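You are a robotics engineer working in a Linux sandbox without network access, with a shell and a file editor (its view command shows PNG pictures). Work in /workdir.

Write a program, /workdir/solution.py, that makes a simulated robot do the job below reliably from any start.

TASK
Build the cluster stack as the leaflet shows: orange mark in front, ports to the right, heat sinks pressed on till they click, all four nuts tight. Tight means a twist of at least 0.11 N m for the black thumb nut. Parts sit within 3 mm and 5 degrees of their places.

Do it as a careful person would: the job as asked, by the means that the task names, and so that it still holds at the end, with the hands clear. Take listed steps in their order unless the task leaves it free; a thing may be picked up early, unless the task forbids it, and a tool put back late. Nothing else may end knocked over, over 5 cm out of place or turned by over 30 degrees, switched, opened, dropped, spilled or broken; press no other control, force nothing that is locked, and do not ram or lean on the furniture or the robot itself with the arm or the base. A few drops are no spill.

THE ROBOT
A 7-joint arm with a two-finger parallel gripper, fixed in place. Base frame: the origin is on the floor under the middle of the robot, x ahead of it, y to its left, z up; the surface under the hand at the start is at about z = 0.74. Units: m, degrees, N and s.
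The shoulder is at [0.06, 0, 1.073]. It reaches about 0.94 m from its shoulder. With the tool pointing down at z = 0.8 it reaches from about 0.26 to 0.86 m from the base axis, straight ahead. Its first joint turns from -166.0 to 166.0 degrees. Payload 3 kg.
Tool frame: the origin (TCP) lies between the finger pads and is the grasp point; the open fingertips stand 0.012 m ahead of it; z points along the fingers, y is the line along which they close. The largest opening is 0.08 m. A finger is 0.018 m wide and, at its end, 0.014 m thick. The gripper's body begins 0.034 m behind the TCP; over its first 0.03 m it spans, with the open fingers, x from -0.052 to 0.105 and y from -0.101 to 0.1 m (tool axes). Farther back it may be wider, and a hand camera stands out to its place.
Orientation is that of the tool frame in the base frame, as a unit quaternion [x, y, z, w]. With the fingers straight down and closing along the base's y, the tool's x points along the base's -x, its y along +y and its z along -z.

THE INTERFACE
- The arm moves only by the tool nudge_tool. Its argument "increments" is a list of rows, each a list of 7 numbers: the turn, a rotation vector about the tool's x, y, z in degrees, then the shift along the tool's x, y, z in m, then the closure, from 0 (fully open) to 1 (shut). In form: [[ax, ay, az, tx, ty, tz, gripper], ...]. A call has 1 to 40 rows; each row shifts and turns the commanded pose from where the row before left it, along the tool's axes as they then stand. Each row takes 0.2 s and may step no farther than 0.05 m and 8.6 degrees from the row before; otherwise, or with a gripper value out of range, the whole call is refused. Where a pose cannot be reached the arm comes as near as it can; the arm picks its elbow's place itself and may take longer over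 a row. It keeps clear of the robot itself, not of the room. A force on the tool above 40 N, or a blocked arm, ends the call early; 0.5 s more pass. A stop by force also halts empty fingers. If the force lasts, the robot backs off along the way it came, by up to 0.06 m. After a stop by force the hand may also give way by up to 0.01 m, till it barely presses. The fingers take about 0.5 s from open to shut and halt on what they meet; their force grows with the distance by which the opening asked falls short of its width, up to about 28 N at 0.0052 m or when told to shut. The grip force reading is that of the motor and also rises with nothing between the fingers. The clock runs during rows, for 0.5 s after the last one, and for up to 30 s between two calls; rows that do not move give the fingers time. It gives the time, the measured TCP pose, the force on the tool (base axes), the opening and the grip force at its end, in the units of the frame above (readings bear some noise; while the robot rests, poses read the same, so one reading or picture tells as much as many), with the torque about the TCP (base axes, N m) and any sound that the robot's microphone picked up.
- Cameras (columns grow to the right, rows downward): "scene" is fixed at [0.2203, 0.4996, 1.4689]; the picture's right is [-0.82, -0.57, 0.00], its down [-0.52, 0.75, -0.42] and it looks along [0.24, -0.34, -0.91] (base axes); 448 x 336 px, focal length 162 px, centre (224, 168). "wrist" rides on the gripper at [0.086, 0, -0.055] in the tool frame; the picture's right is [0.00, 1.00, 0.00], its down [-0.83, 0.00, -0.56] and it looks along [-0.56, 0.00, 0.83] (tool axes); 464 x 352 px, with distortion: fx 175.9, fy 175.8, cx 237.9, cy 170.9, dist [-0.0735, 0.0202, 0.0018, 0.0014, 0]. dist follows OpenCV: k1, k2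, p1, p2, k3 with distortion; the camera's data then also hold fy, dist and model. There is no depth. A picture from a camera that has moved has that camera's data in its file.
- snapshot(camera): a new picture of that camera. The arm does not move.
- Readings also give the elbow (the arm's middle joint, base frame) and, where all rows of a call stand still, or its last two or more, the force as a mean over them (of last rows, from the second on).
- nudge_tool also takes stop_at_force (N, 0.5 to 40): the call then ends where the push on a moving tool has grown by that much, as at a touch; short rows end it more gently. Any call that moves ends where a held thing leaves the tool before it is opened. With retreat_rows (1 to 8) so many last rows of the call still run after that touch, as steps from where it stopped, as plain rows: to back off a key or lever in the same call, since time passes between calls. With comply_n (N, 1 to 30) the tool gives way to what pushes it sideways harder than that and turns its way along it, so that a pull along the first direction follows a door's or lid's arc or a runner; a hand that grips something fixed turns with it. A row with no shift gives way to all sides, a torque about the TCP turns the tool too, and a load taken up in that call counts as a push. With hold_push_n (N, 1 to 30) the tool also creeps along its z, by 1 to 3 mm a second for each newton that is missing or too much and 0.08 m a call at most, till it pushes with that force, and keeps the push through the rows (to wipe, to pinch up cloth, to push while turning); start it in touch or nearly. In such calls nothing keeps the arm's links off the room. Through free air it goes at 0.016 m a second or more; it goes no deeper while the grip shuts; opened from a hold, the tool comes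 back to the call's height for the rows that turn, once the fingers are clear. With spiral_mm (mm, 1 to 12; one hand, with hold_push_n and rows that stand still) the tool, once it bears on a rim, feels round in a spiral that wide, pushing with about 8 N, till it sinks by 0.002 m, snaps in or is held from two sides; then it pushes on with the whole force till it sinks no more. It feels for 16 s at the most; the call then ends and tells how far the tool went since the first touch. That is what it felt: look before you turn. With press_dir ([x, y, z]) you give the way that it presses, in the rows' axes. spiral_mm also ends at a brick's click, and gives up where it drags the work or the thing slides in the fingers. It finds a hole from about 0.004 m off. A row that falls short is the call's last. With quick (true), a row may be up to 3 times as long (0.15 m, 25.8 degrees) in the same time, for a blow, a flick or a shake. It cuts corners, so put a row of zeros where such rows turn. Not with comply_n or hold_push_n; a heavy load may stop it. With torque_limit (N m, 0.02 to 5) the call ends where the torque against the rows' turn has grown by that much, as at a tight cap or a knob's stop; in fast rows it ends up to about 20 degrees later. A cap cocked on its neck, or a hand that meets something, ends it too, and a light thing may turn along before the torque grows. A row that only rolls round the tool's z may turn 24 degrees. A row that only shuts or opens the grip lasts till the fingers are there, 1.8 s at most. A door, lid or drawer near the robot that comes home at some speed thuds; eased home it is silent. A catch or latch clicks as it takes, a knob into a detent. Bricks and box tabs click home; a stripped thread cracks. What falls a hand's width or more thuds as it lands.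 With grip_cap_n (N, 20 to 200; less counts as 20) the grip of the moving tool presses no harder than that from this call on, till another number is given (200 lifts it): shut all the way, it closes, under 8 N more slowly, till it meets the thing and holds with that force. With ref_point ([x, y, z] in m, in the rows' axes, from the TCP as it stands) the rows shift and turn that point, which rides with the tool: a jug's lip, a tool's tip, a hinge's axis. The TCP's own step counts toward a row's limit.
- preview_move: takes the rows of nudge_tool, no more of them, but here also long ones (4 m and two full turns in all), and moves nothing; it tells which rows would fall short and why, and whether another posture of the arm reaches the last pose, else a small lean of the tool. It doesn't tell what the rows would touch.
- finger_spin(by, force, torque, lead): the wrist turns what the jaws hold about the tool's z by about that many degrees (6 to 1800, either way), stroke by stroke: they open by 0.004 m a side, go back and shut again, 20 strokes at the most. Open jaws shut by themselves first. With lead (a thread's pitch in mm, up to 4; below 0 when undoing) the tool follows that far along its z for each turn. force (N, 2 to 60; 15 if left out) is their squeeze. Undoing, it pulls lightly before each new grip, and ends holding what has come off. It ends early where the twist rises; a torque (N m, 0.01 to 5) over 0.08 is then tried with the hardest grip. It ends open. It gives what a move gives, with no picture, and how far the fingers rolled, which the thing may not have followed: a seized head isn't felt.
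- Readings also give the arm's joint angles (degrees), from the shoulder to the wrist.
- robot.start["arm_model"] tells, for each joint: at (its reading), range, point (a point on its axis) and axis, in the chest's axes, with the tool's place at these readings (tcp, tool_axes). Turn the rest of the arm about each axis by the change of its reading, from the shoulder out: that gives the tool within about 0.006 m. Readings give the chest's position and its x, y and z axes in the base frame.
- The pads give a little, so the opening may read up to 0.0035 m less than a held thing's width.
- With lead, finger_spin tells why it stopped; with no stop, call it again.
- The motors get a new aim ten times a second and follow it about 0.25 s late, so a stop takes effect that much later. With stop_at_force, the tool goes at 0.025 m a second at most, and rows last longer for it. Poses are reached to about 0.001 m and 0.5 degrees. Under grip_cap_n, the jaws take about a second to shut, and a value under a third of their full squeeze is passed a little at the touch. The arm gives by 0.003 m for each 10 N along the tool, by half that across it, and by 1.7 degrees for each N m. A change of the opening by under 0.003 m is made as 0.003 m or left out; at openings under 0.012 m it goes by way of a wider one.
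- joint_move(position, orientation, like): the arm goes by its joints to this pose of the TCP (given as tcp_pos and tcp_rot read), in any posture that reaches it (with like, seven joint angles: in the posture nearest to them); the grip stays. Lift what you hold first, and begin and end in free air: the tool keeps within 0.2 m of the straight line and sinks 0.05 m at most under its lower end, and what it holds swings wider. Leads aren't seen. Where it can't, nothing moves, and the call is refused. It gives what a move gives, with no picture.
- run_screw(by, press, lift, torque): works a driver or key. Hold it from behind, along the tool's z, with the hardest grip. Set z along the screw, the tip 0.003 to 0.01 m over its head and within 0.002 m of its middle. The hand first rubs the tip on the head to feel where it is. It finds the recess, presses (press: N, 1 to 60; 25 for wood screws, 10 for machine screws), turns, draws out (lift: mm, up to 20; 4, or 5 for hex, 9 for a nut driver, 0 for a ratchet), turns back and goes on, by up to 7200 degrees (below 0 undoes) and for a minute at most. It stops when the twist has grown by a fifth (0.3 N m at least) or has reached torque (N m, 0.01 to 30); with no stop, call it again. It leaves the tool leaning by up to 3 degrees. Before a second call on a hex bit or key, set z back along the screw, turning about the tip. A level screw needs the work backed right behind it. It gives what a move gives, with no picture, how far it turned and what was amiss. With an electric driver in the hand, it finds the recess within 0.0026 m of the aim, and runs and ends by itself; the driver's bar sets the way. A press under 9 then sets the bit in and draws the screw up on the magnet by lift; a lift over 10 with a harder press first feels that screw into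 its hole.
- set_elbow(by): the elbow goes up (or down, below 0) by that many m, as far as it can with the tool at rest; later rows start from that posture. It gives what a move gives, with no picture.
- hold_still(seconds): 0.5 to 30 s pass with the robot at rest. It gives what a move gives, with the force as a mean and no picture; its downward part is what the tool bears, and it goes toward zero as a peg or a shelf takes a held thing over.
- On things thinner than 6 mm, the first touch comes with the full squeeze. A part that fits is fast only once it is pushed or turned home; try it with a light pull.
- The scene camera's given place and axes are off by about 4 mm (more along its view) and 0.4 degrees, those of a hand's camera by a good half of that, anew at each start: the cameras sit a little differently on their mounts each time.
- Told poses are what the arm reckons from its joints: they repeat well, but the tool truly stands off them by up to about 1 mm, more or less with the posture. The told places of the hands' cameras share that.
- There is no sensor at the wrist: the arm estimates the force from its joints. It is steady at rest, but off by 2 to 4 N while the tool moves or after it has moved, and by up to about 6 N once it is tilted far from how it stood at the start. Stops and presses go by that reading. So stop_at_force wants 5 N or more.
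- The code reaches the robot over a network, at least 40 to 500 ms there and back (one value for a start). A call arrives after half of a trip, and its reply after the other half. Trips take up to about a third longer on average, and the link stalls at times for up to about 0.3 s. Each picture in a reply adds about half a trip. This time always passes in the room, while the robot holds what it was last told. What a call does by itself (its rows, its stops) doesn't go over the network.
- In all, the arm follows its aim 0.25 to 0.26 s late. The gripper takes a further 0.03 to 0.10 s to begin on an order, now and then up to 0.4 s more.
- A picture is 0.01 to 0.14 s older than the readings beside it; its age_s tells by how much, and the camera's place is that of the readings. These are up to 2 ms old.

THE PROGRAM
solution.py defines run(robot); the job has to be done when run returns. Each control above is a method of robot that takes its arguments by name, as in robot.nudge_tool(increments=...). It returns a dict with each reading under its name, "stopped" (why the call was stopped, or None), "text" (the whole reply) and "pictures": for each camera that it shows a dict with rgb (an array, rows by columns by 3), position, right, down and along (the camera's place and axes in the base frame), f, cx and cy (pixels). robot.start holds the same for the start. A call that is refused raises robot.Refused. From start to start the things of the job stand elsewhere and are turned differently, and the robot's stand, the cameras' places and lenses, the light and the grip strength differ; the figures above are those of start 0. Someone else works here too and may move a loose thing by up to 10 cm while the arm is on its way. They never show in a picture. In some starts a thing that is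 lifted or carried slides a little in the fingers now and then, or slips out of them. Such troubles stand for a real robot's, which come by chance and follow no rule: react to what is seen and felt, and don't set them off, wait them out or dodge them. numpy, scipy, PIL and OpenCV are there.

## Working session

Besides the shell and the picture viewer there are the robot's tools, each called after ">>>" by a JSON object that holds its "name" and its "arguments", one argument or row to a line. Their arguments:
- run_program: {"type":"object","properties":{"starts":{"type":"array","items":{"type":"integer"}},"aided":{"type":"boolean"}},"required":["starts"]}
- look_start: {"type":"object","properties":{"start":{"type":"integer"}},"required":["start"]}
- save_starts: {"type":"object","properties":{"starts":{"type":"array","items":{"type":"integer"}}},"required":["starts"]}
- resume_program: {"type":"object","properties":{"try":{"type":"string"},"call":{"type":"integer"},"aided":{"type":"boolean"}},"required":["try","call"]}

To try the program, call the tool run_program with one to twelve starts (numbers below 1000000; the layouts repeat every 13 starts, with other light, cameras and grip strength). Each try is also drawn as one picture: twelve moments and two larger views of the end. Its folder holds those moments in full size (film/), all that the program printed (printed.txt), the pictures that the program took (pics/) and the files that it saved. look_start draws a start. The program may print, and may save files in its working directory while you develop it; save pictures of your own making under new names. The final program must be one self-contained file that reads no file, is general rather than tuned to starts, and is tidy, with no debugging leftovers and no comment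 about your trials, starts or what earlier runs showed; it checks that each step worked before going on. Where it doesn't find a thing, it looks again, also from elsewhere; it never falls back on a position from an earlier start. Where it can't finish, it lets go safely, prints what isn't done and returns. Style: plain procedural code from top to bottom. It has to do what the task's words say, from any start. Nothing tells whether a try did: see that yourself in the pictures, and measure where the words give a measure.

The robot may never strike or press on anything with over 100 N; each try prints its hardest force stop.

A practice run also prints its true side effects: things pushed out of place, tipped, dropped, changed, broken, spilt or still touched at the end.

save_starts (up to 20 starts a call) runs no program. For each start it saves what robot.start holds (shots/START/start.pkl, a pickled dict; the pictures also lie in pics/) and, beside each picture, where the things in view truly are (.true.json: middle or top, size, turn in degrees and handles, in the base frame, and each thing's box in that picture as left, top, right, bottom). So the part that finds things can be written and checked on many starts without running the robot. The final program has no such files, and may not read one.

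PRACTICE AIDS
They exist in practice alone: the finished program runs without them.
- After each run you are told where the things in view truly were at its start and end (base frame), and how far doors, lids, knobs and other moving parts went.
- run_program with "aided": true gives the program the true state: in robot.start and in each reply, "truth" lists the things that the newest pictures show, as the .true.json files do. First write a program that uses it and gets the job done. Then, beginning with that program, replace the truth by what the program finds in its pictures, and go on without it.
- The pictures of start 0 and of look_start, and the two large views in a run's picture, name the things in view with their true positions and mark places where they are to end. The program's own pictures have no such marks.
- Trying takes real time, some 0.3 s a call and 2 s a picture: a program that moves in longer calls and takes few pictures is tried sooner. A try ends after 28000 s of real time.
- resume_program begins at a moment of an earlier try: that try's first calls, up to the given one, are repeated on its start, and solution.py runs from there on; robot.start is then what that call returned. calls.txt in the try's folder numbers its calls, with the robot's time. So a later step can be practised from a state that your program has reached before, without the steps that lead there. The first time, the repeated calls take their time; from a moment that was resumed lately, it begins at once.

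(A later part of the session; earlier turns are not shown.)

```bash
cd /workdir && cat src/f_plan.py
```

```text
# ---------------------------------------------------------------- planning grasps

def about_z(yaws):
    return [pose(yaw=yaw) for yaw in yaws]


# Ways to grip a part: the point that comes between the pads, how far ahead of the TCP it may lie, the turns of the
# hand, the part's width there, and what that way costs.
PORTS, ALL_ROUND = (37.5, 0, PCB + 9), about_z(range(0, 360, 10))
END_ON = [pose(turn=(90, 0, 0)), pose(turn=(-90, 0, 0))]
BOARD_GRIPS = [(PORTS, (7.5, 9, 11), about_z((90, 270)), 21, 0), (PORTS, (7.5, 9, 11), about_z((0, 180)), 30, 3),
               *(((x, 0, 0.8), (3, 7, 10), about_z((0, 180)), 58, 6) for x in (-35, -10, 15, 35)),
               *(((x, y, 0.8), (4, 8), END_ON, PCB, 12) for x, y in (*RODS, (-42, 0)))]
COVER_GRIPS = [*(((x, 0, 2), (6.5, 9, 10.9), about_z((0, 180)), 58, abs(x) / 8) for x in range(-42, 43, 14)),
               *(((x, y, 2), (4, 8), END_ON, COVER, 9) for x, y in grid((-39, -20, 0, 20, 39), (-22, 0, 22)))]
GRIPS = {"green": BOARD_GRIPS, "blue": BOARD_GRIPS, "cover": COVER_GRIPS,
         "sink": [((0, 0, 10), (7, 9, 11, 13), about_z((0, 90, 180, 270)), 27, 0),
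                  ((0, 0, 7.5), (8, 13), END_ON, 15, 9)],
         "spacer": [((0, 0, 17.5), (7.5,), ALL_ROUND, 12, 0), ((0, 0, 13), (8, 11), ALL_ROUND, 12, 2),
                    ((0, 0, 11), (8, 11), END_ON, 22, 9)],
         "nut": [((0, 0, 7), (8, 10.5, 12.5), ALL_ROUND, 18, 0), ((0, 0, 5.5), (8, 11), END_ON, 11, 9)]}
LOOKS_ALIKE = {"green": about_z([0]), "blue": about_z([0]), "cover": about_z((0, 180)),
               "sink": about_z((0, 90, 180, 270)), "spacer": ALL_ROUND, "nut": ALL_ROUND}
LET_GO_ABOVE = {"green": (0, 2, 4), "blue": (0, 2, 4), "cover": (0, 3), "sink": (2, 3, 4, 5, 6, 7),
                "spacer": (5, 8, 11), "nut": [0]}


def lay_down(kind, grip, width):
    """The tool's pose that has a held part on the table at the origin, as near to upright as the hand allows."""
    heading, lean = tool_angles(inv(grip))
    for amount in [*np.arange(min(norm(lean), 62), 0, -3), 0]:
        tool = tool_pose((0, 0, 0), heading, amount * unit(lean))
        points = carry(tool @ grip, MODELS[kind]["hull"])
        tool = shifted(tool, [*-points[:, :2].mean(0), S["table"] - points[:, 2].min()])
        lack = 0.5 - over_table(tool, width + 9)
        if lack < 1.5:
            break
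    return shifted(tool, max(lack, 0) * UP)


def grasp_choices(kind, T):
    """All ways to grip a part from above, each with its cost. A way that leaves it more nearly upright costs less."""
    rolls = (0, -7, 7, -13, 13) if kind in FLAT else [0]
    skews = (0, -12, 12) if kind == "sink" or (kind in SMALL and 30 < tilt_of(T) < 150) else [0]
    pitches = [pose(turn=(0, pitch, 0)) for pitch in range(-175, 181, 5)]
    for point, leads, turns, width, cost in GRIPS[kind]:
        at, toppled = pose(point), {}
        for (number, turn), pitch in itertools.product(enumerate(turns), range(len(pitches))):
            hand = at @ turn @ FINGERS_DOWN @ pitches[pitch]
            lean, slant, way = lean_of(T @ hand), lean_of(hand), (point, width, pitch, number * (kind in FLAT))
            if lean > 58:
                continue
            if way not in toppled:
                grip = inv(hand @ pose((0, 0, -leads[0])))
                toppled[way] = tilt_of(lay_down(kind, grip, width) @ grip) if slant > 20 else 0
            for lead, roll, skew, spare in itertools.product(leads, rolls, skews, (9, 5)):
                yield {"part": T, "hand": T @ hand, "lead": lead, "roll": roll, "skew": skew, "spare": spare,
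                       "width": width, "way": (*way, lead, roll),
                       "cost": cost + (lead - leads[0]) / 2 + (9 - spare) * 1.5 + toppled[way] / 3 + lean / 20
                       + (min(slant, 24) + 2 * abs(roll) + abs(skew)) / 8
                       + max(0, lead - 7) * abs(roll) / 4 * (width > 50)}


def make_grasp(choice):
    """Adds the tool's pose, the fingers' opening, and the part's pose in the hand once the fingers have shut."""
    hand, width, roll, skew = (choice[key] for key in ("hand", "width", "roll", "skew"))
    thin = width > 50
    back = pose((0, 0, thin * width / 2 * abs(np.sin(np.radians(roll))) - choice["lead"]))
    rolled = hand @ pose(turn=(roll, 0, 0))
    tool = nudged(rolled, np.array([0, 0, 0, 0, 0, skew])) @ back
    spread = width / np.cos(np.radians(skew)) + 18 * abs(np.tan(np.radians(skew))) + 0.15 * abs(roll)
    opening = min(spread + choice["spare"], 80)
    rise = max(0, 0.5 - over_table(tool, opening))
    x, _, z = carry(inv(shifted(tool, rise * UP)), hand[:3, 3])
    return dict(choice, tool=shifted(tool, rise * UP), opening=opening, cost=choice["cost"] + rise / 4,
                grip=inv(shifted((rolled if thin else hand) @ back, rise * UP)) @ choice["part"],
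                on_pads=abs(x) < 7 and z <= max(choice["lead"], 11) + 0.01)


def wrist_cost(tool, turn=25):
    """The wrist is best turned by turn, not at the end of its reach, and not bent outward where the arm is folded."""
    reach, bent = reach_left(tool), np.degrees(np.arcsin(tool[:3, 2] @ outward(tool[:3, 3])))
    return (abs(tool_angles(tool)[0] - bearing(tool[:3, 3]) - turn) / 90 + max(0, 20 - reach) / 5
            + max(0, bent + reach / 10 - 45) / 6)


def approach_gap(tool, opening, points):
    return min(clearance(tool @ pose((0, 0, -back)), opening, points) for back in (0, 10, 20, 32))


def placement(kind, grip, width, seat, near=None):
    """The tool's pose from which a held part is best let go onto its seat, or None. Near is a pose to keep to."""
    if lean_of(grip) > (4 if kind == "nut" else 18) or (kind == "nut" and abs(grip[0, 3]) > 1.5):
        return None
    points, best, most = hull_of(everything()), None, -99
    points = points[norm(points - S["base"]["pose"][:3, 3]) < 330]
    for turn, rise in itertools.product(LOOKS_ALIKE[kind], LET_GO_ABOVE[kind]):
        tool = shifted(S["base"]["pose"] @ seat @ turn @ inv(grip), rise * UP)
        worth = -wrist_cost(tool) - rise - (0 if near is None else 4 * (norm(turn_of(inv(near) @ tool)) > 5))
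        if reach_left(tool) > 3 and worth + 10 > most:
            gap = clearance(tool, width + 6, points)
            worth += 2 * min(gap, 2 if kind == "sink" else 5)
            if gap > 0.7 and worth > most:
                best, most = tool, worth
    return best


def plan_grasp(thing, seat=None):
    """The best clear grasp; if it can, one from which the part can go straight onto its seat."""
    kind, T = thing["kind"], thing["pose"]
    sides = [T, turned_about_middle(kind, T, (180, 0, 0))] if kind in EITHER_WAY_UP and tilt_of(T) > 30 else [T]
    points = hull_of(everything(but=thing))
    points, own = points[norm(points - T[:3, 3]) < 330], hull_of([thing])
    choices = sorted((choice for side in sides for choice in grasp_choices(kind, side)), key=lambda one: one["cost"])
    best, least, fits = None, np.inf, {}
    for grasp in map(make_grasp, choices[:30000]):
        if grasp["cost"] > least + 2:
            break
        tool, opening = grasp["tool"], grasp["opening"]
        cost = grasp["cost"] + wrist_cost(tool)
        if cost > least or not grasp["on_pads"] or reach_left(tool) < 2 or clearance(tool, opening, own) < 1:
            continue
        gap = approach_gap(tool, opening, points)
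        if gap < 1.2:
            continue
        if seat is not None and grasp["way"] not in fits:
            fits[grasp["way"]] = placement(kind, grasp["grip"], grasp["width"], seat) is not None
        cost += 2 * max(0, 5 - gap) + 7 * (not fits.get(grasp["way"], True))
        cost += 5 * sum(norm((old - tool)[:3, 3]) < 15 and norm(turn_of(inv(old) @ tool)) < 18 for old in S["misses"])
        if cost < least - 0.05 and in_reach(tool):
            best, least = dict(grasp, gap=gap), cost
    return best


def openness(thing, way, others):
    """How much room and reach a part gains if it is shifted that way."""
    shape, end = hull_of([thing]) + UP, middle_of(thing) + way
    gaps = [min(others.query(shape + share * way)[0].min(), 25) / share for share in (0.1, 0.25, 0.5, 1)]
    return sum(gaps) + 20 * on_desk(end, -20) - 2 * max(0, norm(end[:2] - SHOULDER[:2]) - 780)


def drag_choices(thing, others):
    """Ways to shift a part, each with a spot for the fingertips and how low they may go. They press on its top;
    a plate that leans on something is rather pushed along from its end."""
    shape, (x, y, z), low = hull_of([thing]), thing["pose"][:3, 2], S["table"] + 1
    aim, shares = middle_of(thing), (0, 0.4) if thing["kind"] in FLAT else [0]
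    if thing["kind"] in FLAT and abs(z) < 0.75:
        face = unit(np.array([x, y, 0]) * z)
        ways = sorted(np.cross(UP, [face, -face]), key=lambda way: -openness(thing, 80 * way, others))
        for way, rise, out in itertools.product(ways, (7, 21), (0, 6)):
            level = shape[np.abs(shape[:, 2] - shape[:, 2].min() - rise) < 6].mean(0)
            spot = level + out * face + way * (((shape - level) @ way).min() - 19)
            yield 100 * way, spot, spot[2]
        aim, shares = shape[shape[:, 2] > shape[:, 2].max() - 5].mean(0), [0]
    ways = sorted(ring(0, 0, 0, 44, 24)[:, :3], key=lambda way: -openness(thing, way, others))
    for way, share in itertools.product(ways[:6], shares):
        spot = (aim + share * way)[:2]
        yield way, np.array([*spot, shape[np.argsort(norm(shape[:, :2] - spot))[:24], 2].max()]), low


def plan_drag(thing):
    """A way that leads a part into the open, the tool's pose to begin with, and how low the fingertips may go."""
    points = hull_of(everything(but=thing))
    choices = list(drag_choices(thing, cKDTree(points)))
    points = points[norm(points - middle_of(thing)) < 330]
    for (way, spot, low), lean in itertools.product(choices, (0, 15, 30)):
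        tools = [tool_pose(spot, yaw, axis) @ pose((0, 0, -12))
                 for yaw in range(0, 360, 15) for axis in ring(0, 0, 0, lean, 8 if lean else 1)[:, :3]]
        for tool in sorted((T for T in tools if reach_left(T) > 8), key=wrist_cost):
            gaps = (approach_gap(shifted(tool, share * way), 0, points) for share in np.linspace(0, 1, 5))
            if all(gap > 1 for gap in gaps) and in_reach(tool):
                return way, tool, low
    return None


def on_desk(at, margin):
    """Whether a place lies within reach, and among the things that were seen standing on the desk."""
    among = S["desk"] is None or cv2.pointPolygonTest(S["desk"], (float(at[0]), float(at[1])), True) > margin
    return among and 200 < norm(at[:2] - SHOULDER[:2]) < 950


def plan_set_down(avoid):
    """The tool's pose that lays the held part down on a free spot within easy reach, turned so that the hand can
    take it again either way round."""
    held, here = S["held"], S["tool"][:3, 3]
    level = lay_down(held["kind"], held["grip"], held["width"])
    points, size = np.vstack([hull_of(everything()), avoid]), norm(MODELS[held["kind"]]["hull"][:, :2]).max()
    size += 0.6 * tilt_of(level @ held["grip"])
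    spots = grid(np.arange(-300, 900, 15), np.arange(-800, 800, 15), [0])
    spots = spots[[abs(norm(spot[:2] - SHOULDER[:2]) - 570) < 170 and on_desk(spot, 5) for spot in spots]]
    free = cKDTree(points[:, :2]).query(spots[:, :2])[0] - size
    covered = cKDTree(S["covered"]).query_ball_point(spots[:, :2], size + 8, return_length=True) * 8 / (size + 8) ** 2
    cost = (norm(spots[:, :2] - here[:2]) / 60 + np.maximum(0, 40 - free) / 3 + 12 * covered + 50 * (free < 6)
            + np.maximum(0, 200 - norm(spots[:, :2] - S["base"]["pose"][:2, 3])) / 12)
    for spot in spots[np.argsort(cost)][:80]:
        tools = [tool for tool in (pose(spot) @ turn @ level for turn in ALL_ROUND[::2]) if reach_left(tool) > 10]
        for tool in sorted(tools, key=lambda tool: wrist_cost(tool, -35) + max(0, 60 - reach_left(tool)) / 20):
            landing = gap_to(MODELS[held["kind"]]["boxes"], carry(inv(tool @ held["grip"]), points))
            if landing > 6 and approach_gap(tool, held["width"] + 9, points) > 8 and in_reach(tool):
                return tool
    raise Mishap("there is no free spot on the desk")
```

```bash
cd /workdir && cat src/h_job.py | head -420
```

```text
# ---------------------------------------------------------------- picking up and laying down

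def hover(tool, opening, within):
    """Stands ready 30 mm short of a pose. Returns the picture from there."""
    ready = tool @ pose((0, 0, -30))
    set_fingers(opening)
    go(ready)
    return settle(ready, within)


def close_in(tool):
    way = tool[:3, 2] * ((tool[:3, 3] - S["tool"][:3, 3]) @ tool[:3, 2])
    need(push(way, 2.5, 2.5) <= 2.5, "something is in the way of the fingers")


def withdraw(distance=30):
    move(S["aim"] @ pose((0, 0, -distance)), step=6)


def let_go():
    opening, S["astray"] = min(80, S["held"]["width"] + 6.5), give_up_hold()
    set_fingers(opening)
    withdraw()


def shut_on(grasp):
    """A plate's edges are first only tried, so that a miss does not tip it over."""
    for opening in (grasp["width"] - 5, 0) if grasp["width"] > 50 else [0]:
        set_fingers(opening)
        if abs(S["opening"] + 1 - grasp["width"]) > 3:
            set_fingers(grasp["opening"])
            raise Mishap("the fingers did not close on it")


def take(thing, grasp):
    kind, tool = thing["kind"], grasp["tool"]
    view = hover(tool, grasp["opening"], 0.6)
    blockers = blockers_of(everything(but=thing))
    if not thing["stray"] and in_sight(view, [middle_of(thing) + 12 * UP], blockers)[0]:
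        T, support = fit_edges([view], MODELS[kind], thing["pose"], [2, 2, 0, 0, 0, 2 * (kind in FLAT)], blockers)
        need(support > 0.65 and norm(T[:3, 3] - thing["pose"][:3, 3]) < 2.5, "it has been moved")
    S["misses"].append(tool)
    close_in(tool)
    look()
    off = (inv(S["tool"]) @ tool)[:3, 3]
    shut_on(grasp)
    forget([thing])
    S["misses"] = []
    S["held"] = {"kind": kind, "grip": shifted(grasp["grip"], off * (1, 0, 1)), "width": grasp["width"], "seen": False}
    need(move(shifted(S["aim"], 30 * UP), step=5), "it does not come up")
    track_grip([look()])


def put_aside(avoid=np.zeros((0, 3))):
    """Lays the held part down on the desk; a spot where it stops too early is given up for another."""
    for _ in range(3):
        go(shifted(plan_set_down(avoid), 25 * UP))
        track_grip([look()])
        shape = hull_of([held_thing(S["tool"])])
        if push(-min(shape[:, 2].min() - S["table"] + 0.5, over_table(S["tool"], S["opening"] + 9)) * UP, 2, 6) <= 6:
            break
        avoid = np.vstack([avoid, shape])
        move(shifted(S["aim"], 25 * UP), step=5)
    let_go()
    thing, S["astray"] = S["astray"], None
    if tilt_of(thing["pose"]) < (50 if thing["kind"] != "spacer" else 22):
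        thing = new_thing(thing["kind"], pose([*thing["pose"][:2, 3], S["table"]], yaw_of(thing["pose"])))
    S["loose"].append(thing)


def drag(thing):
    """A part that the fingers can't get round is shifted into the open with their shut tips. Where the map leaves no
    room even for that, it is made anew."""
    plan = plan_drag(thing)
    if plan is None:
        forget(loose("rest"))
        survey(330)
        raise Mishap("the hand can't get at it")
    way, tool, low = plan
    hover(tool, 0, 1)
    for depth in (38, 15, 15, 15):
        depth = min(depth, over_table(S["tool"], 0) + S["table"] - low)
        touched = depth > 1 and push(depth * tool[:3, 2], 1.5) > 0
        move(shifted(S["aim"], way / 4 - 3 * touched * UP), step=2, stop_at_force=15)
    move(shifted(S["aim"], 25 * UP), step=5)
    thing.update(pose=shifted(thing["pose"], way), stray=True)


def fetch(kind, seat):
    """Picks up a part of this kind, a stray first. One that can't go onto its seat from that grasp is laid down
    again, nearer and more nearly upright."""
    for _ in range(6):
        if not loose(kind) and not search(kind):
            S["astray"] = new_thing(kind, S["base"]["pose"] @ seat, stray=True)
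            raise Mishap("none is to be seen")
        thing = locate(min(loose(kind), key=lambda thing: 300 * thing["failures"] - 400 * min(thing["score"], 1.6)
                           - 700 * thing["stray"] + norm(middle_of(thing) - S["base"]["pose"][:3, 3])
                           + norm(middle_of(thing) - SHOULDER)))
        grasp = plan_grasp(thing, seat)
        if grasp is None:
            drag(thing)
            continue
        take(thing, grasp)
        square = not (thing["stray"] or grasp["roll"] or grasp["skew"])
        if (square or S["held"]["seen"]) and placement(kind, S["held"]["grip"], grasp["width"], seat) is not None:
            return
        put_aside(hull_of([thing]))
    raise Mishap("no grasp leads to its seat")


def gets_shut_in(thing, steps):
    """Whether the hand gets at a part now, but hardly once the stack has grown to its step."""
    if thing["kind"] not in GRIPS or not near_stack(middle_of(thing), 170):
        return False
    built, S["stack"] = S["stack"], steps[:max(k for k, (kind, _) in enumerate(steps) if kind == thing["kind"])]
    later, S["stack"] = plan_grasp(thing), built
    return (later is None or later["gap"] < 3.5) and plan_grasp(thing) is not None


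def make_room(steps):
    """Lays aside the parts that the growing stack would shut in."""
    while S["astray"]:
        find_astray()
    for _ in range(6):
        thing = next((thing for thing in S["loose"] if gets_shut_in(thing, steps)), None)
        if thing is None:
            return
        thing = locate(thing)
        grasp = plan_grasp(thing)
        need(grasp, "the hand can't get at it")
        take(thing, grasp)
        put_aside(hull_of([thing]))


# ---------------------------------------------------------------- mounting the parts

def line_up(seat, aside):
    """Brings the held part to hang just over its seat or rods. Returns the tool's pose in which to let go."""
    held, final = S["held"], None
    height = seat[2, 3] + 13 if held["kind"] == "sink" else ROD_TIP + 4
    for attempt in range(12):
        final = placement(held["kind"], held["grip"], held["width"], seat, final)
        need(final is not None, "it lies badly in the hand")
        above = shifted(final, aside + (S["base"]["pose"][2, 3] + height - (final @ held["grip"])[2, 3]) * UP)
        if norm((above - S["tool"])[:3, 3]) > 20 or norm(turn_of(inv(above) @ S["tool"])) > 12:
            go(shifted(above, 8 * UP))
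        elif attempt and (correct(above, 0.4, 1 if attempt < 2 else 0.7) or attempt == 11):
            return final
        view = look()
        track_grip([view])
        if attempt == 0:
            T, support = fit_stack([view])
            if support < 0.45 or base_shift(T) > 3.5:
                track_grip(sight_stack())
    raise Mishap("it does not stay still")


def lower_onto(seat):
    """Takes the held part down to where it is let go; a nut goes as far as its thread. Returns False, with the
    part lifted again, where a spacer comes to stand on another."""
    kind = S["held"]["kind"]
    short = 5.5 if kind == "nut" else 2
    for misses, aside in enumerate([(0, 0, 0), (0, 0, 0), *ring(0, 0, 0, 1.2, 5)[[0, 2, 4, 1, 3], :3]]):
        final = line_up(seat, np.array(aside))
        top = S["tool"][2, 3]
        left = push((final[2, 3] - top) * UP, 1.5)
        entered = top - S["tool"][2, 3] > 8
        if left > short and entered:
            left = push(-left * UP, 1, short)
        if left <= short:
            return True
        height = held_thing(S["tool"])["pose"][2, 3] - (S["base"]["pose"] @ seat)[2, 3]
        if kind in ROUND and not entered:
            feel_grip()
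        move(shifted(S["aim"], (top + 6 - S["tool"][2, 3]) * UP), step=4)
        if kind == "spacer" and abs(height - SPACER) < 3.5:
            return False
        if misses in (0, 3):
            track_grip(sight_stack())
    raise Mishap("it does not go on")


def feel_grip():
    """A part that stands on a rod's tip tells how deep it hangs in the fingers."""
    held, view = S["held"], make_view_in_hand(look())
    error = S["base"]["pose"][2, 3] + ROD_TIP - 0.7 - (S["tool"] @ held["grip"])[2, 3]
    if 0.8 < abs(error) < 6:
        felt = FINGERS_DOWN @ inv(S["tool"]) @ shifted(S["tool"] @ held["grip"], error * UP)
        held["grip"] = inv(FINGERS_DOWN) @ fit_edges([view], MODELS[held["kind"]], felt, [3, 0.5, 0.2, 0, 0, 0])[0]


def press(most):
    """Presses harder step by step till it clicks, and eases off again."""
    start, S["heard"] = S["aim"], ""
    for _ in range(24):
        if "snap" in S["heard"] or S["reply"]["ft_force"][2] > most:
            break
        if not follow([shifted(S["aim"], -1.3 * UP)], rest=2):
            break
    move(shifted(start, -1.5 * UP), step=3)
    return "snap" in S["heard"]


def press_on_top(at, most):
    """Presses a place on the stack with the shut fingertips."""
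    points = hull_of(everything())
    tools = [tool_pose(at + 12 * UP, yaw_of(S["base"]["pose"]) + yaw) for yaw in range(0, 360, 30)]
    tool = max(tools, key=lambda T: min(clearance(shifted(T, 3 * UP), 0, points), 3) - wrist_cost(T))
    hover(tool, 0, 0.6)
    push(-34 * UP, 1.5, 6)
    clicked = press(most)
    withdraw()
    return clicked


def greyness(views, place, blockers):
    """How much of a spacer's place is without colour. That also holds in the shade, where its edges fade."""
    points = carry(place, np.vstack([ring(0, 0, z, 4.4, 12)[:, :3] for z in (8, 15, SPACER)]))
    grey = np.concatenate([colours_at(view, points)[in_sight(view, points, blockers), PLAIN] for view in views])
    return grey.sum() / max(len(grey), 20)


def fit_seated(views, kind, seat, blockers):
    """Where a part is as seen from its seat; None if it does not show there."""
    place = S["base"]["pose"] @ seat
    if kind == "spacer":
        T, support = fit_edges(views, MODELS[kind], place, [1, 1, 1, 0, 0, 0], blockers)
        return inv(place) @ T if support + greyness(views, place, blockers) > 1.37 else None
    free = {"sink": [2, 2, 3, 0, 0, 4], "nut": [0.5, 0.5, 3, 0, 0, 0]}.get(kind, [3] * 6)
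    fits = [fit_edges(views, MODELS[kind], shifted(place, rise * UP), free, blockers) for rise in (0, 4, 9)]
    if kind == "sink":
        fits.append(fit_small_part(views, kind, shifted(place, UP), blockers, (2, 2, 1, 0, 0, 6)))
    T, support = max(fits, key=lambda fit: fit[1])
    sure = support > (0.7 if kind == "nut" else 0.85) or support + colour_score(views, kind, T, blockers) > 1.05
    return inv(place) @ T if sure else None


def measure_seated(kind, seat):
    """Looks at the stack and at a part that should be on it. A heat sink is measured from its board."""
    built, others = S["stack"], [step for step in S["stack"] if step[1] is not seat]
    try:
        S["stack"] = others + [(kind, seat)]
        views = sight_stack()
        if kind == "sink":
            board, level = [step for step in built if step[0] in BOARDS][-1]
            off = fit_seated(views, board, level, blockers_of(everything()))
            need(off is not None, "the board is not on its seat")
            seat = level @ pose((*off[:2, 3], 0), yaw_of(off)) @ inv(level) @ seat
        S["stack"] = others
        return fit_seated(views, kind, seat, blockers_of(everything()))
    finally:
        S["stack"] = built


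def clip_on(seat, off):
    """Presses a heat sink that lies squarely on its chip till it clicks. Any other is to be picked up again."""
    thing = new_thing("sink", S["base"]["pose"] @ seat @ off, stray=True)
    square = norm(off[:2, 3]) < 1.1 and off[2, 3] < 2.8 and abs(wrap(yaw_of(off), 90)) < 3
    if not (square and press_on_top(carry(thing["pose"], SINK * UP), 33)):
        S["loose"], S["astray"] = S["loose"] + [thing], None
        raise Mishap("it did not click" if square else "it does not lie squarely")


def check_clipped(seat):
    off = measure_seated("sink", seat)
    need(off is not None and norm(off[:3, 3]) < 2, "it is not on its chip")


def spin():
    """Runs the nut between the fingers down. Returns whether it came up tight."""
    for _ in range(3):
        reply = note(S["robot"].finger_spin(by=1800, lead=0.7, torque=0.15, force=15))
        S["aim"], S["closure"] = S["tool"], 1 - S["opening"] / 80
        if reply["stopped"]:
            break
    withdraw()
    turn = -45 - S["reply"]["joint angles"][6]
    follow([S["aim"] @ pose(yaw=turn * share) for share in np.linspace(0, 1, int(abs(turn) / 15) + 2)])
    return "twist" in str(reply["stopped"])


def tighten(seat):
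    """Turns a nut with the hardest grip till the twist shows that it is tight."""
    for _ in range(4):
        off = measure_seated("nut", seat)
        need(off is not None, "a nut is missing")
        at = carry(S["base"]["pose"] @ seat, (off[2, 3] + 15) * UP)
        tool = tool_pose(at, bearing(at) + 50)
        hover(tool, 27, 0.35)
        close_in(tool)
        follow([S["aim"] @ pose(yaw=2 * k) for k in range(1, 4)])
        set_fingers(0)
        need(abs(S["opening"] - 17) < 3, "the fingers did not close on the nut")
        tight = not follow([S["aim"] @ pose(yaw=1.5 * k) for k in range(1, 41)], torque_limit=0.16)
        if tight and off[2, 3] < 1:
            set_fingers(27)
            withdraw()
            return
        spin()
    raise Mishap("a nut does not come up tight")


def turn_to_front():
    """Takes the stack by its cover and turns it on the desk till the orange mark faces the robot."""
    for _ in range(5):
        sight_stack()
        B, points = S["base"]["pose"], hull_of(S["loose"])
        low = cKDTree(points[points[:, 2] < B[2, 3] + ROD_TIP, :2])
        places = sorted(grid(range(-70, 71, 5), range(-70, 71, 5), [0]), key=norm)
        slide = next((way for way in places if low.query((B[:3, 3] + way)[:2])[0] > 85), None)
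        need(slide is not None, "there is no room to turn the stack")
        turn = wrap(bearing(B[:3, 3] + slide) - 90 - yaw_of(B))
        if abs(turn) < 3:
            return
        tools = [B @ pose((0, 0, STANDOFF + 2 * (PCB + SPACER) + 8), yaw) @ FINGERS_DOWN for yaw in (0, 180)]
        tool = min((T for T in tools if reach_left(T) > 3),
                   key=lambda T: abs(tool_angles(T)[0] - bearing(T[:3, 3]) + turn - 45))
        heading = tool_angles(tool)[0] - bearing(tool[:3, 3])
        turn = np.clip(heading + turn, -90, 180) - heading
        hover(tool, 68, 0.6)
        close_in(tool)
        set_fingers(0)
        need(abs(S["opening"] - 57.3) < 3, "the fingers did not close on the cover")
        grip, slid = inv(S["tool"]) @ B, shifted(S["aim"], slide)
        follow(line(S["aim"], slid, 4) + line(slid, nudged(slid, np.array([0, 0, 0, 0, 0, turn])), 4, 4))
        set_fingers(68)
        S["base"]["pose"] = pose([*(S["tool"] @ grip)[:2, 3], B[2, 3]], yaw_of(S["tool"] @ grip))
        withdraw()
    raise Mishap("the stack does not turn")


def install(kind, seat):
    """One step of the leaflet. A part that has slipped out of the fingers may have landed on its seat."""
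    if any(filled is seat for _, filled in S["stack"]):
        return
    while S["astray"] and S["astray"]["kind"] != kind:
        find_astray()
    if not S["astray"]:
        fetch(kind, seat)
        if not lower_onto(seat):
            S["stack"] = S["stack"] + [(kind, seat)]
            put_aside()
            return
        if kind == "nut":
            S["astray"] = give_up_hold()
            spin()
        else:
            let_go()
    off = measure_seated(kind, seat)
    if off is not None and kind in FLAT and (off[2, 3] > 1.5 or tilt_of(off) > 2):
        press_on_top(carry(S["base"]["pose"] @ seat @ off, CHIP if kind in BOARDS else COVER * UP), 10)
        off = measure_seated(kind, seat)
    if off is not None and kind == "sink":
        clip_on(seat, off)
    elif off is None or norm(off[:2, 3]) > 3 or off[2, 3] > (6 if kind == "nut" else 2.5):
        find_astray()
        raise Mishap("it is not on its seat")
    S["stack"], S["astray"] = S["stack"] + [(kind, seat)], None


def recover():
    """After a mishap: gets the hand empty and clear."""
    if not S["held"] and S["closure"] == 1:
        set_fingers(min(80, max(S["opening"], 12) + 7))
    withdraw()
    if S["held"]:
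        move(shifted(S["aim"], 30 * UP), step=6)
        put_aside()


def keep_trying(name, tries, step, *arguments):
    """Does a step, and after a mishap does it again. Returns whether it worked."""
    for attempt in range(tries + 1):
        try:
            if attempt:
                recover()
            if attempt < tries:
                step(*arguments)
                return True
        except (Mishap, S["robot"].Refused, ValueError) as mishap:
            print(f"{name}: {mishap}")
            S["mishaps"] += 1
    return False


def leaflet_steps():
    steps, z = [], STANDOFF
    for board in ("green", "blue"):
        steps += [(board, pose((0, 0, z))), ("sink", pose((*CHIP[:2], z + 2)))]
        steps += [("spacer", pose((x, y, z + PCB))) for x, y in RODS]
        z += PCB + SPACER
    return steps + [("cover", pose((0, 0, z)))] + [("nut", pose((x, y, z + COVER))) for x, y in RODS[[0, 2, 1, 3]]]


def build():
    """Returns what is left undone."""
    steps = leaflet_steps()
    if not (keep_trying("base", 2, find_base) and keep_trying("survey", 3, survey, 330)):
        return ["the whole stack"]
    for number, (kind, seat) in enumerate(steps):
        if number < 3:
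            keep_trying("making room", 3, make_room, steps)
        if not keep_trying(kind, 14, install, kind, seat):
            return [kind for kind, _ in steps[number:]]
        if kind == "sink" and not keep_trying(kind, 3, check_clipped, seat):
            return [kind for kind, _ in steps[number:]]
    undone = [] if keep_trying("turning", 3, turn_to_front) else ["orange mark in front"]
    return undone + ["tight nut" for _, seat in steps[-4:] if not keep_trying("tightening", 3, tighten, seat)]


def stand_clear():
    """What is still held is set down where the hand is. Then the hand rises."""
    if S["held"]:
        push((S["table"] - hull_of([held_thing(S["tool"])])[:, 2].min()) * UP, 2, 6)
        let_go()
    move(shifted(S["aim"], max(0, S["table"] + 220 - S["aim"][2, 3]) * UP))
```

```bash
cd /workdir && ls runs | tail -14; cat runs/034_start207/printed.txt; echo ------; cat runs/034_start223/printed.txt; echo; python3 miss.py 034 223; cat pics.py; cat miss.py; cat t207c.py
```

```text
032_start211
033_start210
034_start104
034_start207
034_start210
034_start212
034_start213
034_start214
034_start215
034_start216
034_start217
034_start218
034_start219
034_start223
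green: there is no free spot on the desk
green: there is no free spot on the desk
nut: it is not on its seat
The stack is built and its nuts are tight.
------
cover: the fingers did not close on it
The stack is built and its nuts are tight.

223 536 0.817
import sys,glob,json,mont,cv2,os
def table(d):
    calls=[l.split() for l in open(d+'/calls.txt')]
    P=sorted(glob.glob(d+'/pics/*_wrist.png'),key=lambda f:int(os.path.basename(f).split('_')[0]))
    return calls,P
if __name__=='__main__':
    d=glob.glob('runs/%s_start%s'%(sys.argv[1],sys.argv[2]))[0]; calls,P=table(d)
    snaps=[int(c[0]) for c in calls if c[3]=='snapshot']; print(len(snaps),len(P))
    P=P[-len(snaps):]; a,b=int(sys.argv[3]),int(sys.argv[4])
    sel=[(c,p) for c,p in zip(snaps,P) if a<=c<=b]
    for k,(c,p) in enumerate(sel): print(k,c,os.path.basename(p),json.load(open(p[:-3]+'json'))['position'])
    mont.mont([p for c,p in sel],'v/a.png',4,float(sys.argv[5]) if len(sys.argv)>5 else 1)
import sys,json,glob,mont,cv2
from pics import table
ims=[]
for st in sys.argv[2:]:
    d='runs/%s_start%s'%(sys.argv[1],st); calls,P=table(d)
    snaps=[k for k,c in enumerate(calls) if c[3]=='snapshot']; P=P[-len(snaps):]
    for j,(a,b) in enumerate(zip(snaps,snaps[1:])):
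        z=json.load(open(P[j][:-3]+'json'))['position'][2]
        n=sum(c[3]=='nudge_tool' for c in calls[a:b])
        if z<0.835 and n==4 and j>3:
            z0=json.load(open(P[j-1][:-3]+'json'))['position'][2]
            if 0.02<z0-z<0.035: print(st,calls[a][0],z); ims+=[P[j-2],P[j-1],P[j],P[j+1]]
mont.mont(ims,'v/a.png',4,.85)
from t207 import *
for cs in ((508,510,512),(558,560,562)):
    V=[pv(c) for c in cs]; print(fit_seated(V,'spacer',steps[8][1],bl) is not None,greyness(V,place,bl),fit_seated(V,'spacer',steps[9][1],bl))
```

```bash
cd /workdir && python3 pics.py 034 223 515 560 0.85
```

```text
337 338
0 517 568_wrist.png [0.4528, 0.4654, 0.9117]
1 519 570_wrist.png [0.3529, 0.4069, 0.9123]
2 521 572_wrist.png [0.2858, 0.5019, 0.9121]
3 523 574_wrist.png [0.4143, 0.6648, 0.8898]
4 525 576_wrist.png [0.4797, 0.5696, 0.8789]
5 527 579_wrist.png [0.5793, 0.6226, 0.9039]
6 530 582_wrist.png [0.5528, 0.5881, 0.844]
7 532 584_wrist.png [0.5546, 0.5884, 0.8438]
8 534 586_wrist.png [0.5534, 0.5893, 0.8462]
9 536 588_wrist.png [0.5576, 0.5941, 0.817]
10 541 593_wrist.png [0.5904, 0.6696, 0.9013]
11 543 595_wrist.png [0.5223, 0.5775, 0.9004]
12 545 597_wrist.png [0.4234, 0.6378, 0.9008]
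13 548 600_wrist.png [0.547, 0.6025, 0.8435]
14 550 602_wrist.png [0.547, 0.6025, 0.8457]
15 552 604_wrist.png [0.5464, 0.6031, 0.8457]
16 554 606_wrist.png [0.5514, 0.608, 0.8162]
17 558 610_wrist.png [0.552, 0.6076, 0.8461]
18 560 613_wrist.png [0.3109, 0.4467, 0.8931]
```

View /workdir/v/a.png

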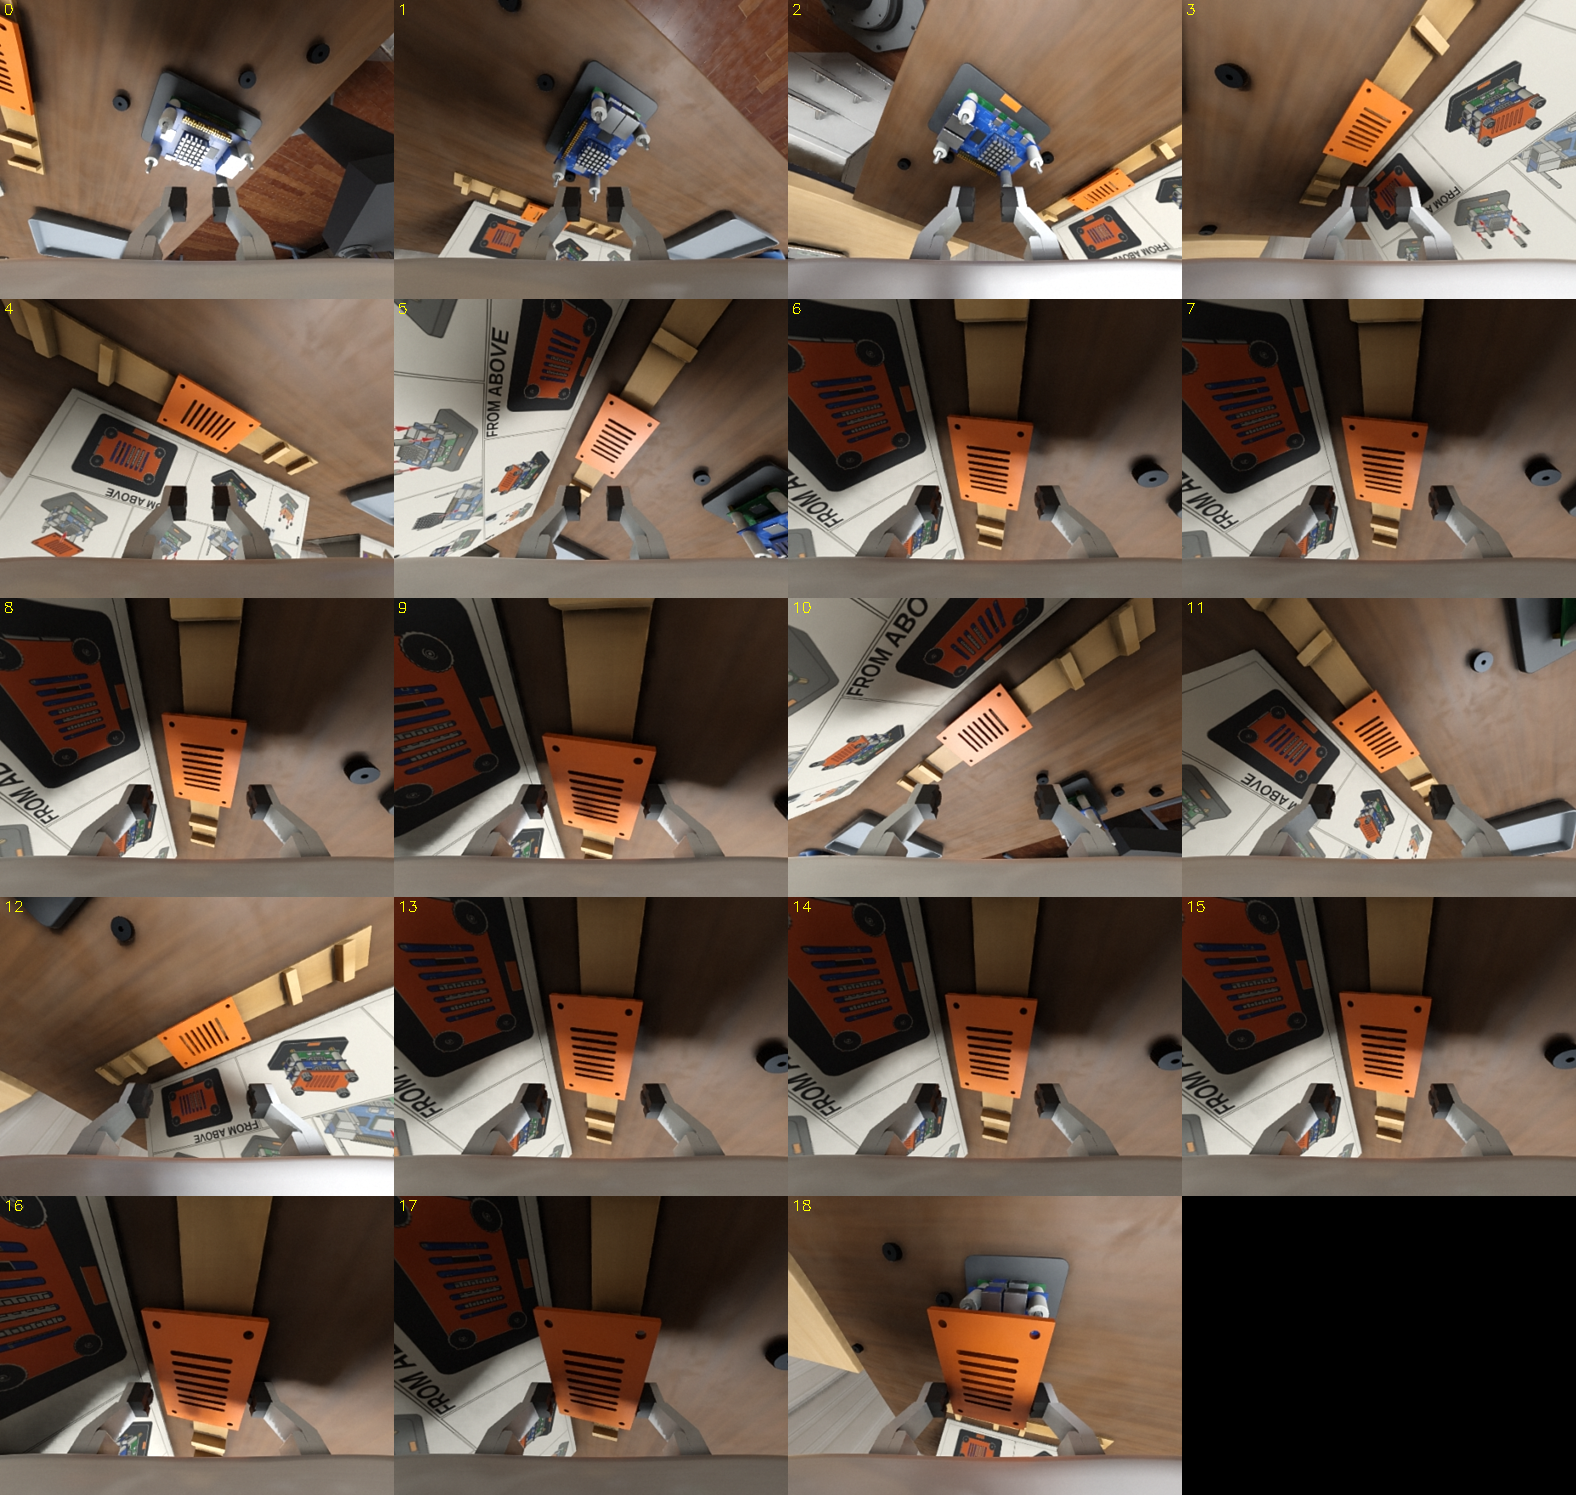

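```bash
cd /workdir && cat t207.py; cat t210.py; cat dev.py | head -80; grep -n "finger_spin" runs/034_start207/calls.txt | head -20; ls runs/034_start207
```

```text
from dev import *
import json
from pics import table
r=Run(31,116); r.state(60); S['lens_shift']=np.eye(4); S['held']=None
calls,P=table('runs/032_start207'); snaps=[int(c[0]) for c in calls if c[3]=='snapshot']; P=P[-len(snaps):]
def pv(c,opening=18.5):
    f=P[snaps.index(c)]; j=json.load(open(f[:-3]+'json')); j['rgb']=cv2.imread(f)[:,:,::-1]
    v=make_view(j,np.eye(4),opening); v['tool']=v['told']@inv(S['mount']); return v
S['loose']=[]; S['stack']=[]; S['base']['pose']=pose((462,484,740),-63)
cal=[pv(c,80) for c in snaps if c<60]; white_balance(cal[:4])
cal=[v for v in cal if 150<norm(eye(v)[:3,3]-(462,484,770))<230][:8]
T,s=fit_edges(cal,MODELS['base'],S['base']['pose'],[5,5,0,0,0,5],(),(10,8,6,4,3,2,2,1.5),True); print(len(cal),T[:3,3],s,lensinfo()); S['base']['pose']=T
steps=leaflet_steps(); S['stack']=steps[:9]; V=[pv(c) for c in (508,510,512)]
print(track_stack(V),S['base']['pose'][:3,3]); seat=steps[8][1]; S['stack']=steps[:8]; bl=blockers_of(everything()); place=S['base']['pose']@seat
if __name__=='__main__':
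  for rise in (0,4,9,14):
    T,s=fit_edges(V,MODELS['spacer'],shifted(place,rise*UP),[1,1,3,0,0,0],bl); print(rise,(inv(place)@T)[:3,3],s,colour_score(V,'spacer',T,bl),[round(fit_edges([v],MODELS['spacer'],T,[.1,.1,.1,0,0,0],bl,[1.5])[1],2) for v in V])
  ims=[]
  for v in V:
    c=project(v,carry(place,[0,0,15]))*7+3
    ims.append(cv2.getRectSubPix(draw(v,[(MODELS['spacer'],place)],7,bl),(420,420),tuple(map(float,c))))
  mont.mont(ims,'v/b.png',3,1)
from dev import *
import json
d='runs/032_start210/pics/'
def pv(n,opening=67):
    j=json.load(open(d+'%d_wrist.json'%n)); j['rgb']=cv2.imread(d+'%d_wrist.png'%n)[:,:,::-1]
    v=make_view(j,np.eye(4),opening); v['tool']=v['told']@inv(S['mount']); return v
r=Run(31,106); r.state(60); S['lens_shift']=np.eye(4); S['held']=None
for n in (645,647,649):
    v=pv(n); T=v['tool']; print(n,T[:3,3],'x',T[:3,0],'y',T[:3,1],'z',T[:3,2],'lean',lean_of(T))
    C,s=fit_edges([v],MODELS['cover'],pose((505,663,756),-44),[3,3,2,2,2,3]); print('  cover',C[:3,3],yaw_of(C),tilt_of(C),s, 'in tool',carry(inv(T)@C,[[0,-29,0],[0,-29,4],[0,29,0],[0,29,4]]))
mont.mont([bgr(pv(649))[100:330,100:400],bgr(pv(647))[100:330,100:400]],'v/a.png',2,2.5)
import pickle,glob,mont,time
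exec(''.join(open(f).read() for f in sorted(glob.glob('/workdir/src/[a-y]_*.py'))))
np.set_printoptions(precision=2,suppress=True,linewidth=200)
def oldview(p):
    t=p['tcp']; T=np.eye(4); T[:3,:3]=Rotation.from_quat(t['tcp_rot']).as_matrix(); T[:3,3]=1000*np.array(t['tcp_pos'])
    v=make_view(p,T,t['width']*1000); v['truth']=p.get('truth'); v['tag']=p.get('tag'); return v
def draw(view,items,s=3,blockers=(),crop=None):
    im=cv2.resize(np.uint8(255*(view['rgb'][:,:,::-1]/255)**0.8),None,fx=s,fy=s,interpolation=cv2.INTER_CUBIC)
    allp=[]
    for model,T in items:
        rows,px,n=probes(view,model,T,blockers)
        if not len(rows): continue
        off,cl=find_edges(view,rows,px,n,2); allp.append(px)
        for p,o,c in zip(px,off,cl):
            cv2.circle(im,tuple(np.int32(((p+.5)*s-.5)*16)),20,(0,255,255) if c>.3 and abs(o)<.8 else (0,0,255),-1,cv2.LINE_AA,4)
    if crop and allp:
        c=np.vstack(allp); c=((c.min(0)+c.max(0))/2+.5)*s
        im=cv2.getRectSubPix(im,(crop,crop),(float(round(c[0]))-.5,float(round(c[1]))-.5))
    return im
def lensinfo(): return np.r_[S['lens_shift'][:3,3],turn_of(S['lens_shift'])]
def load(run):
    d=glob.glob('/workdir/runs/%03d_*'%run)[0] if isinstance(run,int) else run
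    V=pickle.load(open(d+'/views.pkl','rb'))
    for v in V: v['rgb']=np.float32(v['rgb'] if v['rgb'].ndim==3 else cv2.imdecode(v['rgb'],1)); v.setdefault('held',[])
    S['lens_shift']=V[-1]['lens']; return V
def resid(views,model,T,blockers=()):
    o=[];c=[]
    for v in views:
        rows,px,n=probes(v,model,T,blockers)
        if len(rows): a,b=find_edges(v,rows,px,n,1.5); o.append(a); c.append(b*rows[:,13])
    o=np.concatenate(o);c=np.concatenate(c); return np.sqrt(np.sum(c*np.minimum(o*o,.5))/c.sum()),np.sum(c*o)/c.sum()
def ortho(v,T,z,w,h,s=8):
    g=grid(np.arange(h/2,-h/2,-1/s),np.arange(-w/2,w/2,1/s))[:,::-1]
    px=project(v,carry(T,np.c_[g,np.full(len(g),z)]))
    im=sample(v['rgb'],px,cv2.INTER_CUBIC).reshape(int(h*s),int(w*s),3)
    return np.uint8(255*(np.clip(im[:,:,::-1],0,255)/255)**.8).copy()
def survey_data(L):
    d=glob.glob('/workdir/runs/02[12]_start%d'%(13+L))[0]; V=load(d); tr,B=pickle.load(open(d+'/truth.pkl','rb')); return V,tr,B
def bgr(v): return np.uint8(v['rgb'][:,:,::-1])
NAMES={'base':'cluster base','green':'green node board','blue':'blue node board','cover':'vented cover','spacer':'white spacer','sink':'clip-on heat sink','nut':'black thumb nut'}
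def truths(L):
    import maps
    V,tr,B=survey_data(L); out=[]
    for t in tr+maps.things(L):
        if not any(u['name']==t['name'] and norm(np.array(u['centre'])-t['centre'])<.006 for u in out): out.append(t)
    return out
def tposes(tr,kind):
    return [pose([t['centre'][0]*1000,t['centre'][1]*1000,t['foot_top_z'][0]*1000],t['yaw']) for t in tr if t['name']==NAMES.get(kind,kind)]
def mosaic(V,mid,half,z,cell):
    st=np.arange(half,-half,-cell); g=grid(mid[0]+st,mid[1]+st,[z]); A=0;W=1e-9
    for v in V:
        px=project(v,g); w=(worth(v,g)*sample(colours(v),px)[:,-1]/255.*((g-eye(v)[:3,3])@eye(v)[:3,2]>20))[:,None]**2
        A=A+sample(v['rgb'],px)*w; W=W+w
    return np.uint8((A/W).reshape(len(st),len(st),3)[:,:,::-1]).copy()
def drawmap(V,things,mid,half=450,cell=2,z=750):
    im=mosaic(V,mid,half,z,cell)
    for t in things:
        h=carry(t['pose'],MODELS[t['kind']]['hull']); h=h[h[:,2]<790]
        c=cv2.convexHull(np.int32(np.c_[mid[1]+half-h[:,1],mid[0]+half-h[:,0]]/cell)); cv2.polylines(im,[c],True,(255,0,255),1)
    return im

class Run:
    def __init__(s,n,start=None):
        s.d=sorted(glob.glob('/workdir/runs/%03d_start%s'%(n,'*' if start is None else start)))[0]; s.V=[]
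        if glob.glob(s.d+'/views.pkl'): s.V=pickle.load(open(s.d+'/views.pkl','rb')); return
        f=open(s.d+'/views.pk2','rb')
        try:
            while 1: s.V.append(pickle.load(f))
        except Exception: pass
    def __getitem__(s,i):
        if isinstance(i,slice): return [s[k] for k in range(*i.indices(len(s.V)))]
        v=dict(s.V[i]); v['rgb']=np.float32(cv2.imdecode(v['rgb'],1)); v['n']=i; return v
    def state(s,i):
        S.update(pickle.loads(s.V[i]['state']))
        for t in S['loose']: t.setdefault('stray',False)
    def show(s,idx,cols=4,scale=1,out='v/a.png'): mont.mont([bgr(s[i]) for i in idx],out,cols,scale)
707:707 1222.4 s finger_spin
708:708 1301.4 s finger_spin
739:739 1407.3 s finger_spin
740:740 1474.8 s finger_spin
741:741 1499.9 s finger_spin
774:774 1603.8 s finger_spin
775:775 1672.6 s finger_spin
776:776 1720.8 s finger_spin
819:819 1833.6 s finger_spin
820:820 1899.8 s finger_spin
821:821 1934.7 s finger_spin
calls.txt
film
film.png
pics
printed.txt
solution.py
```

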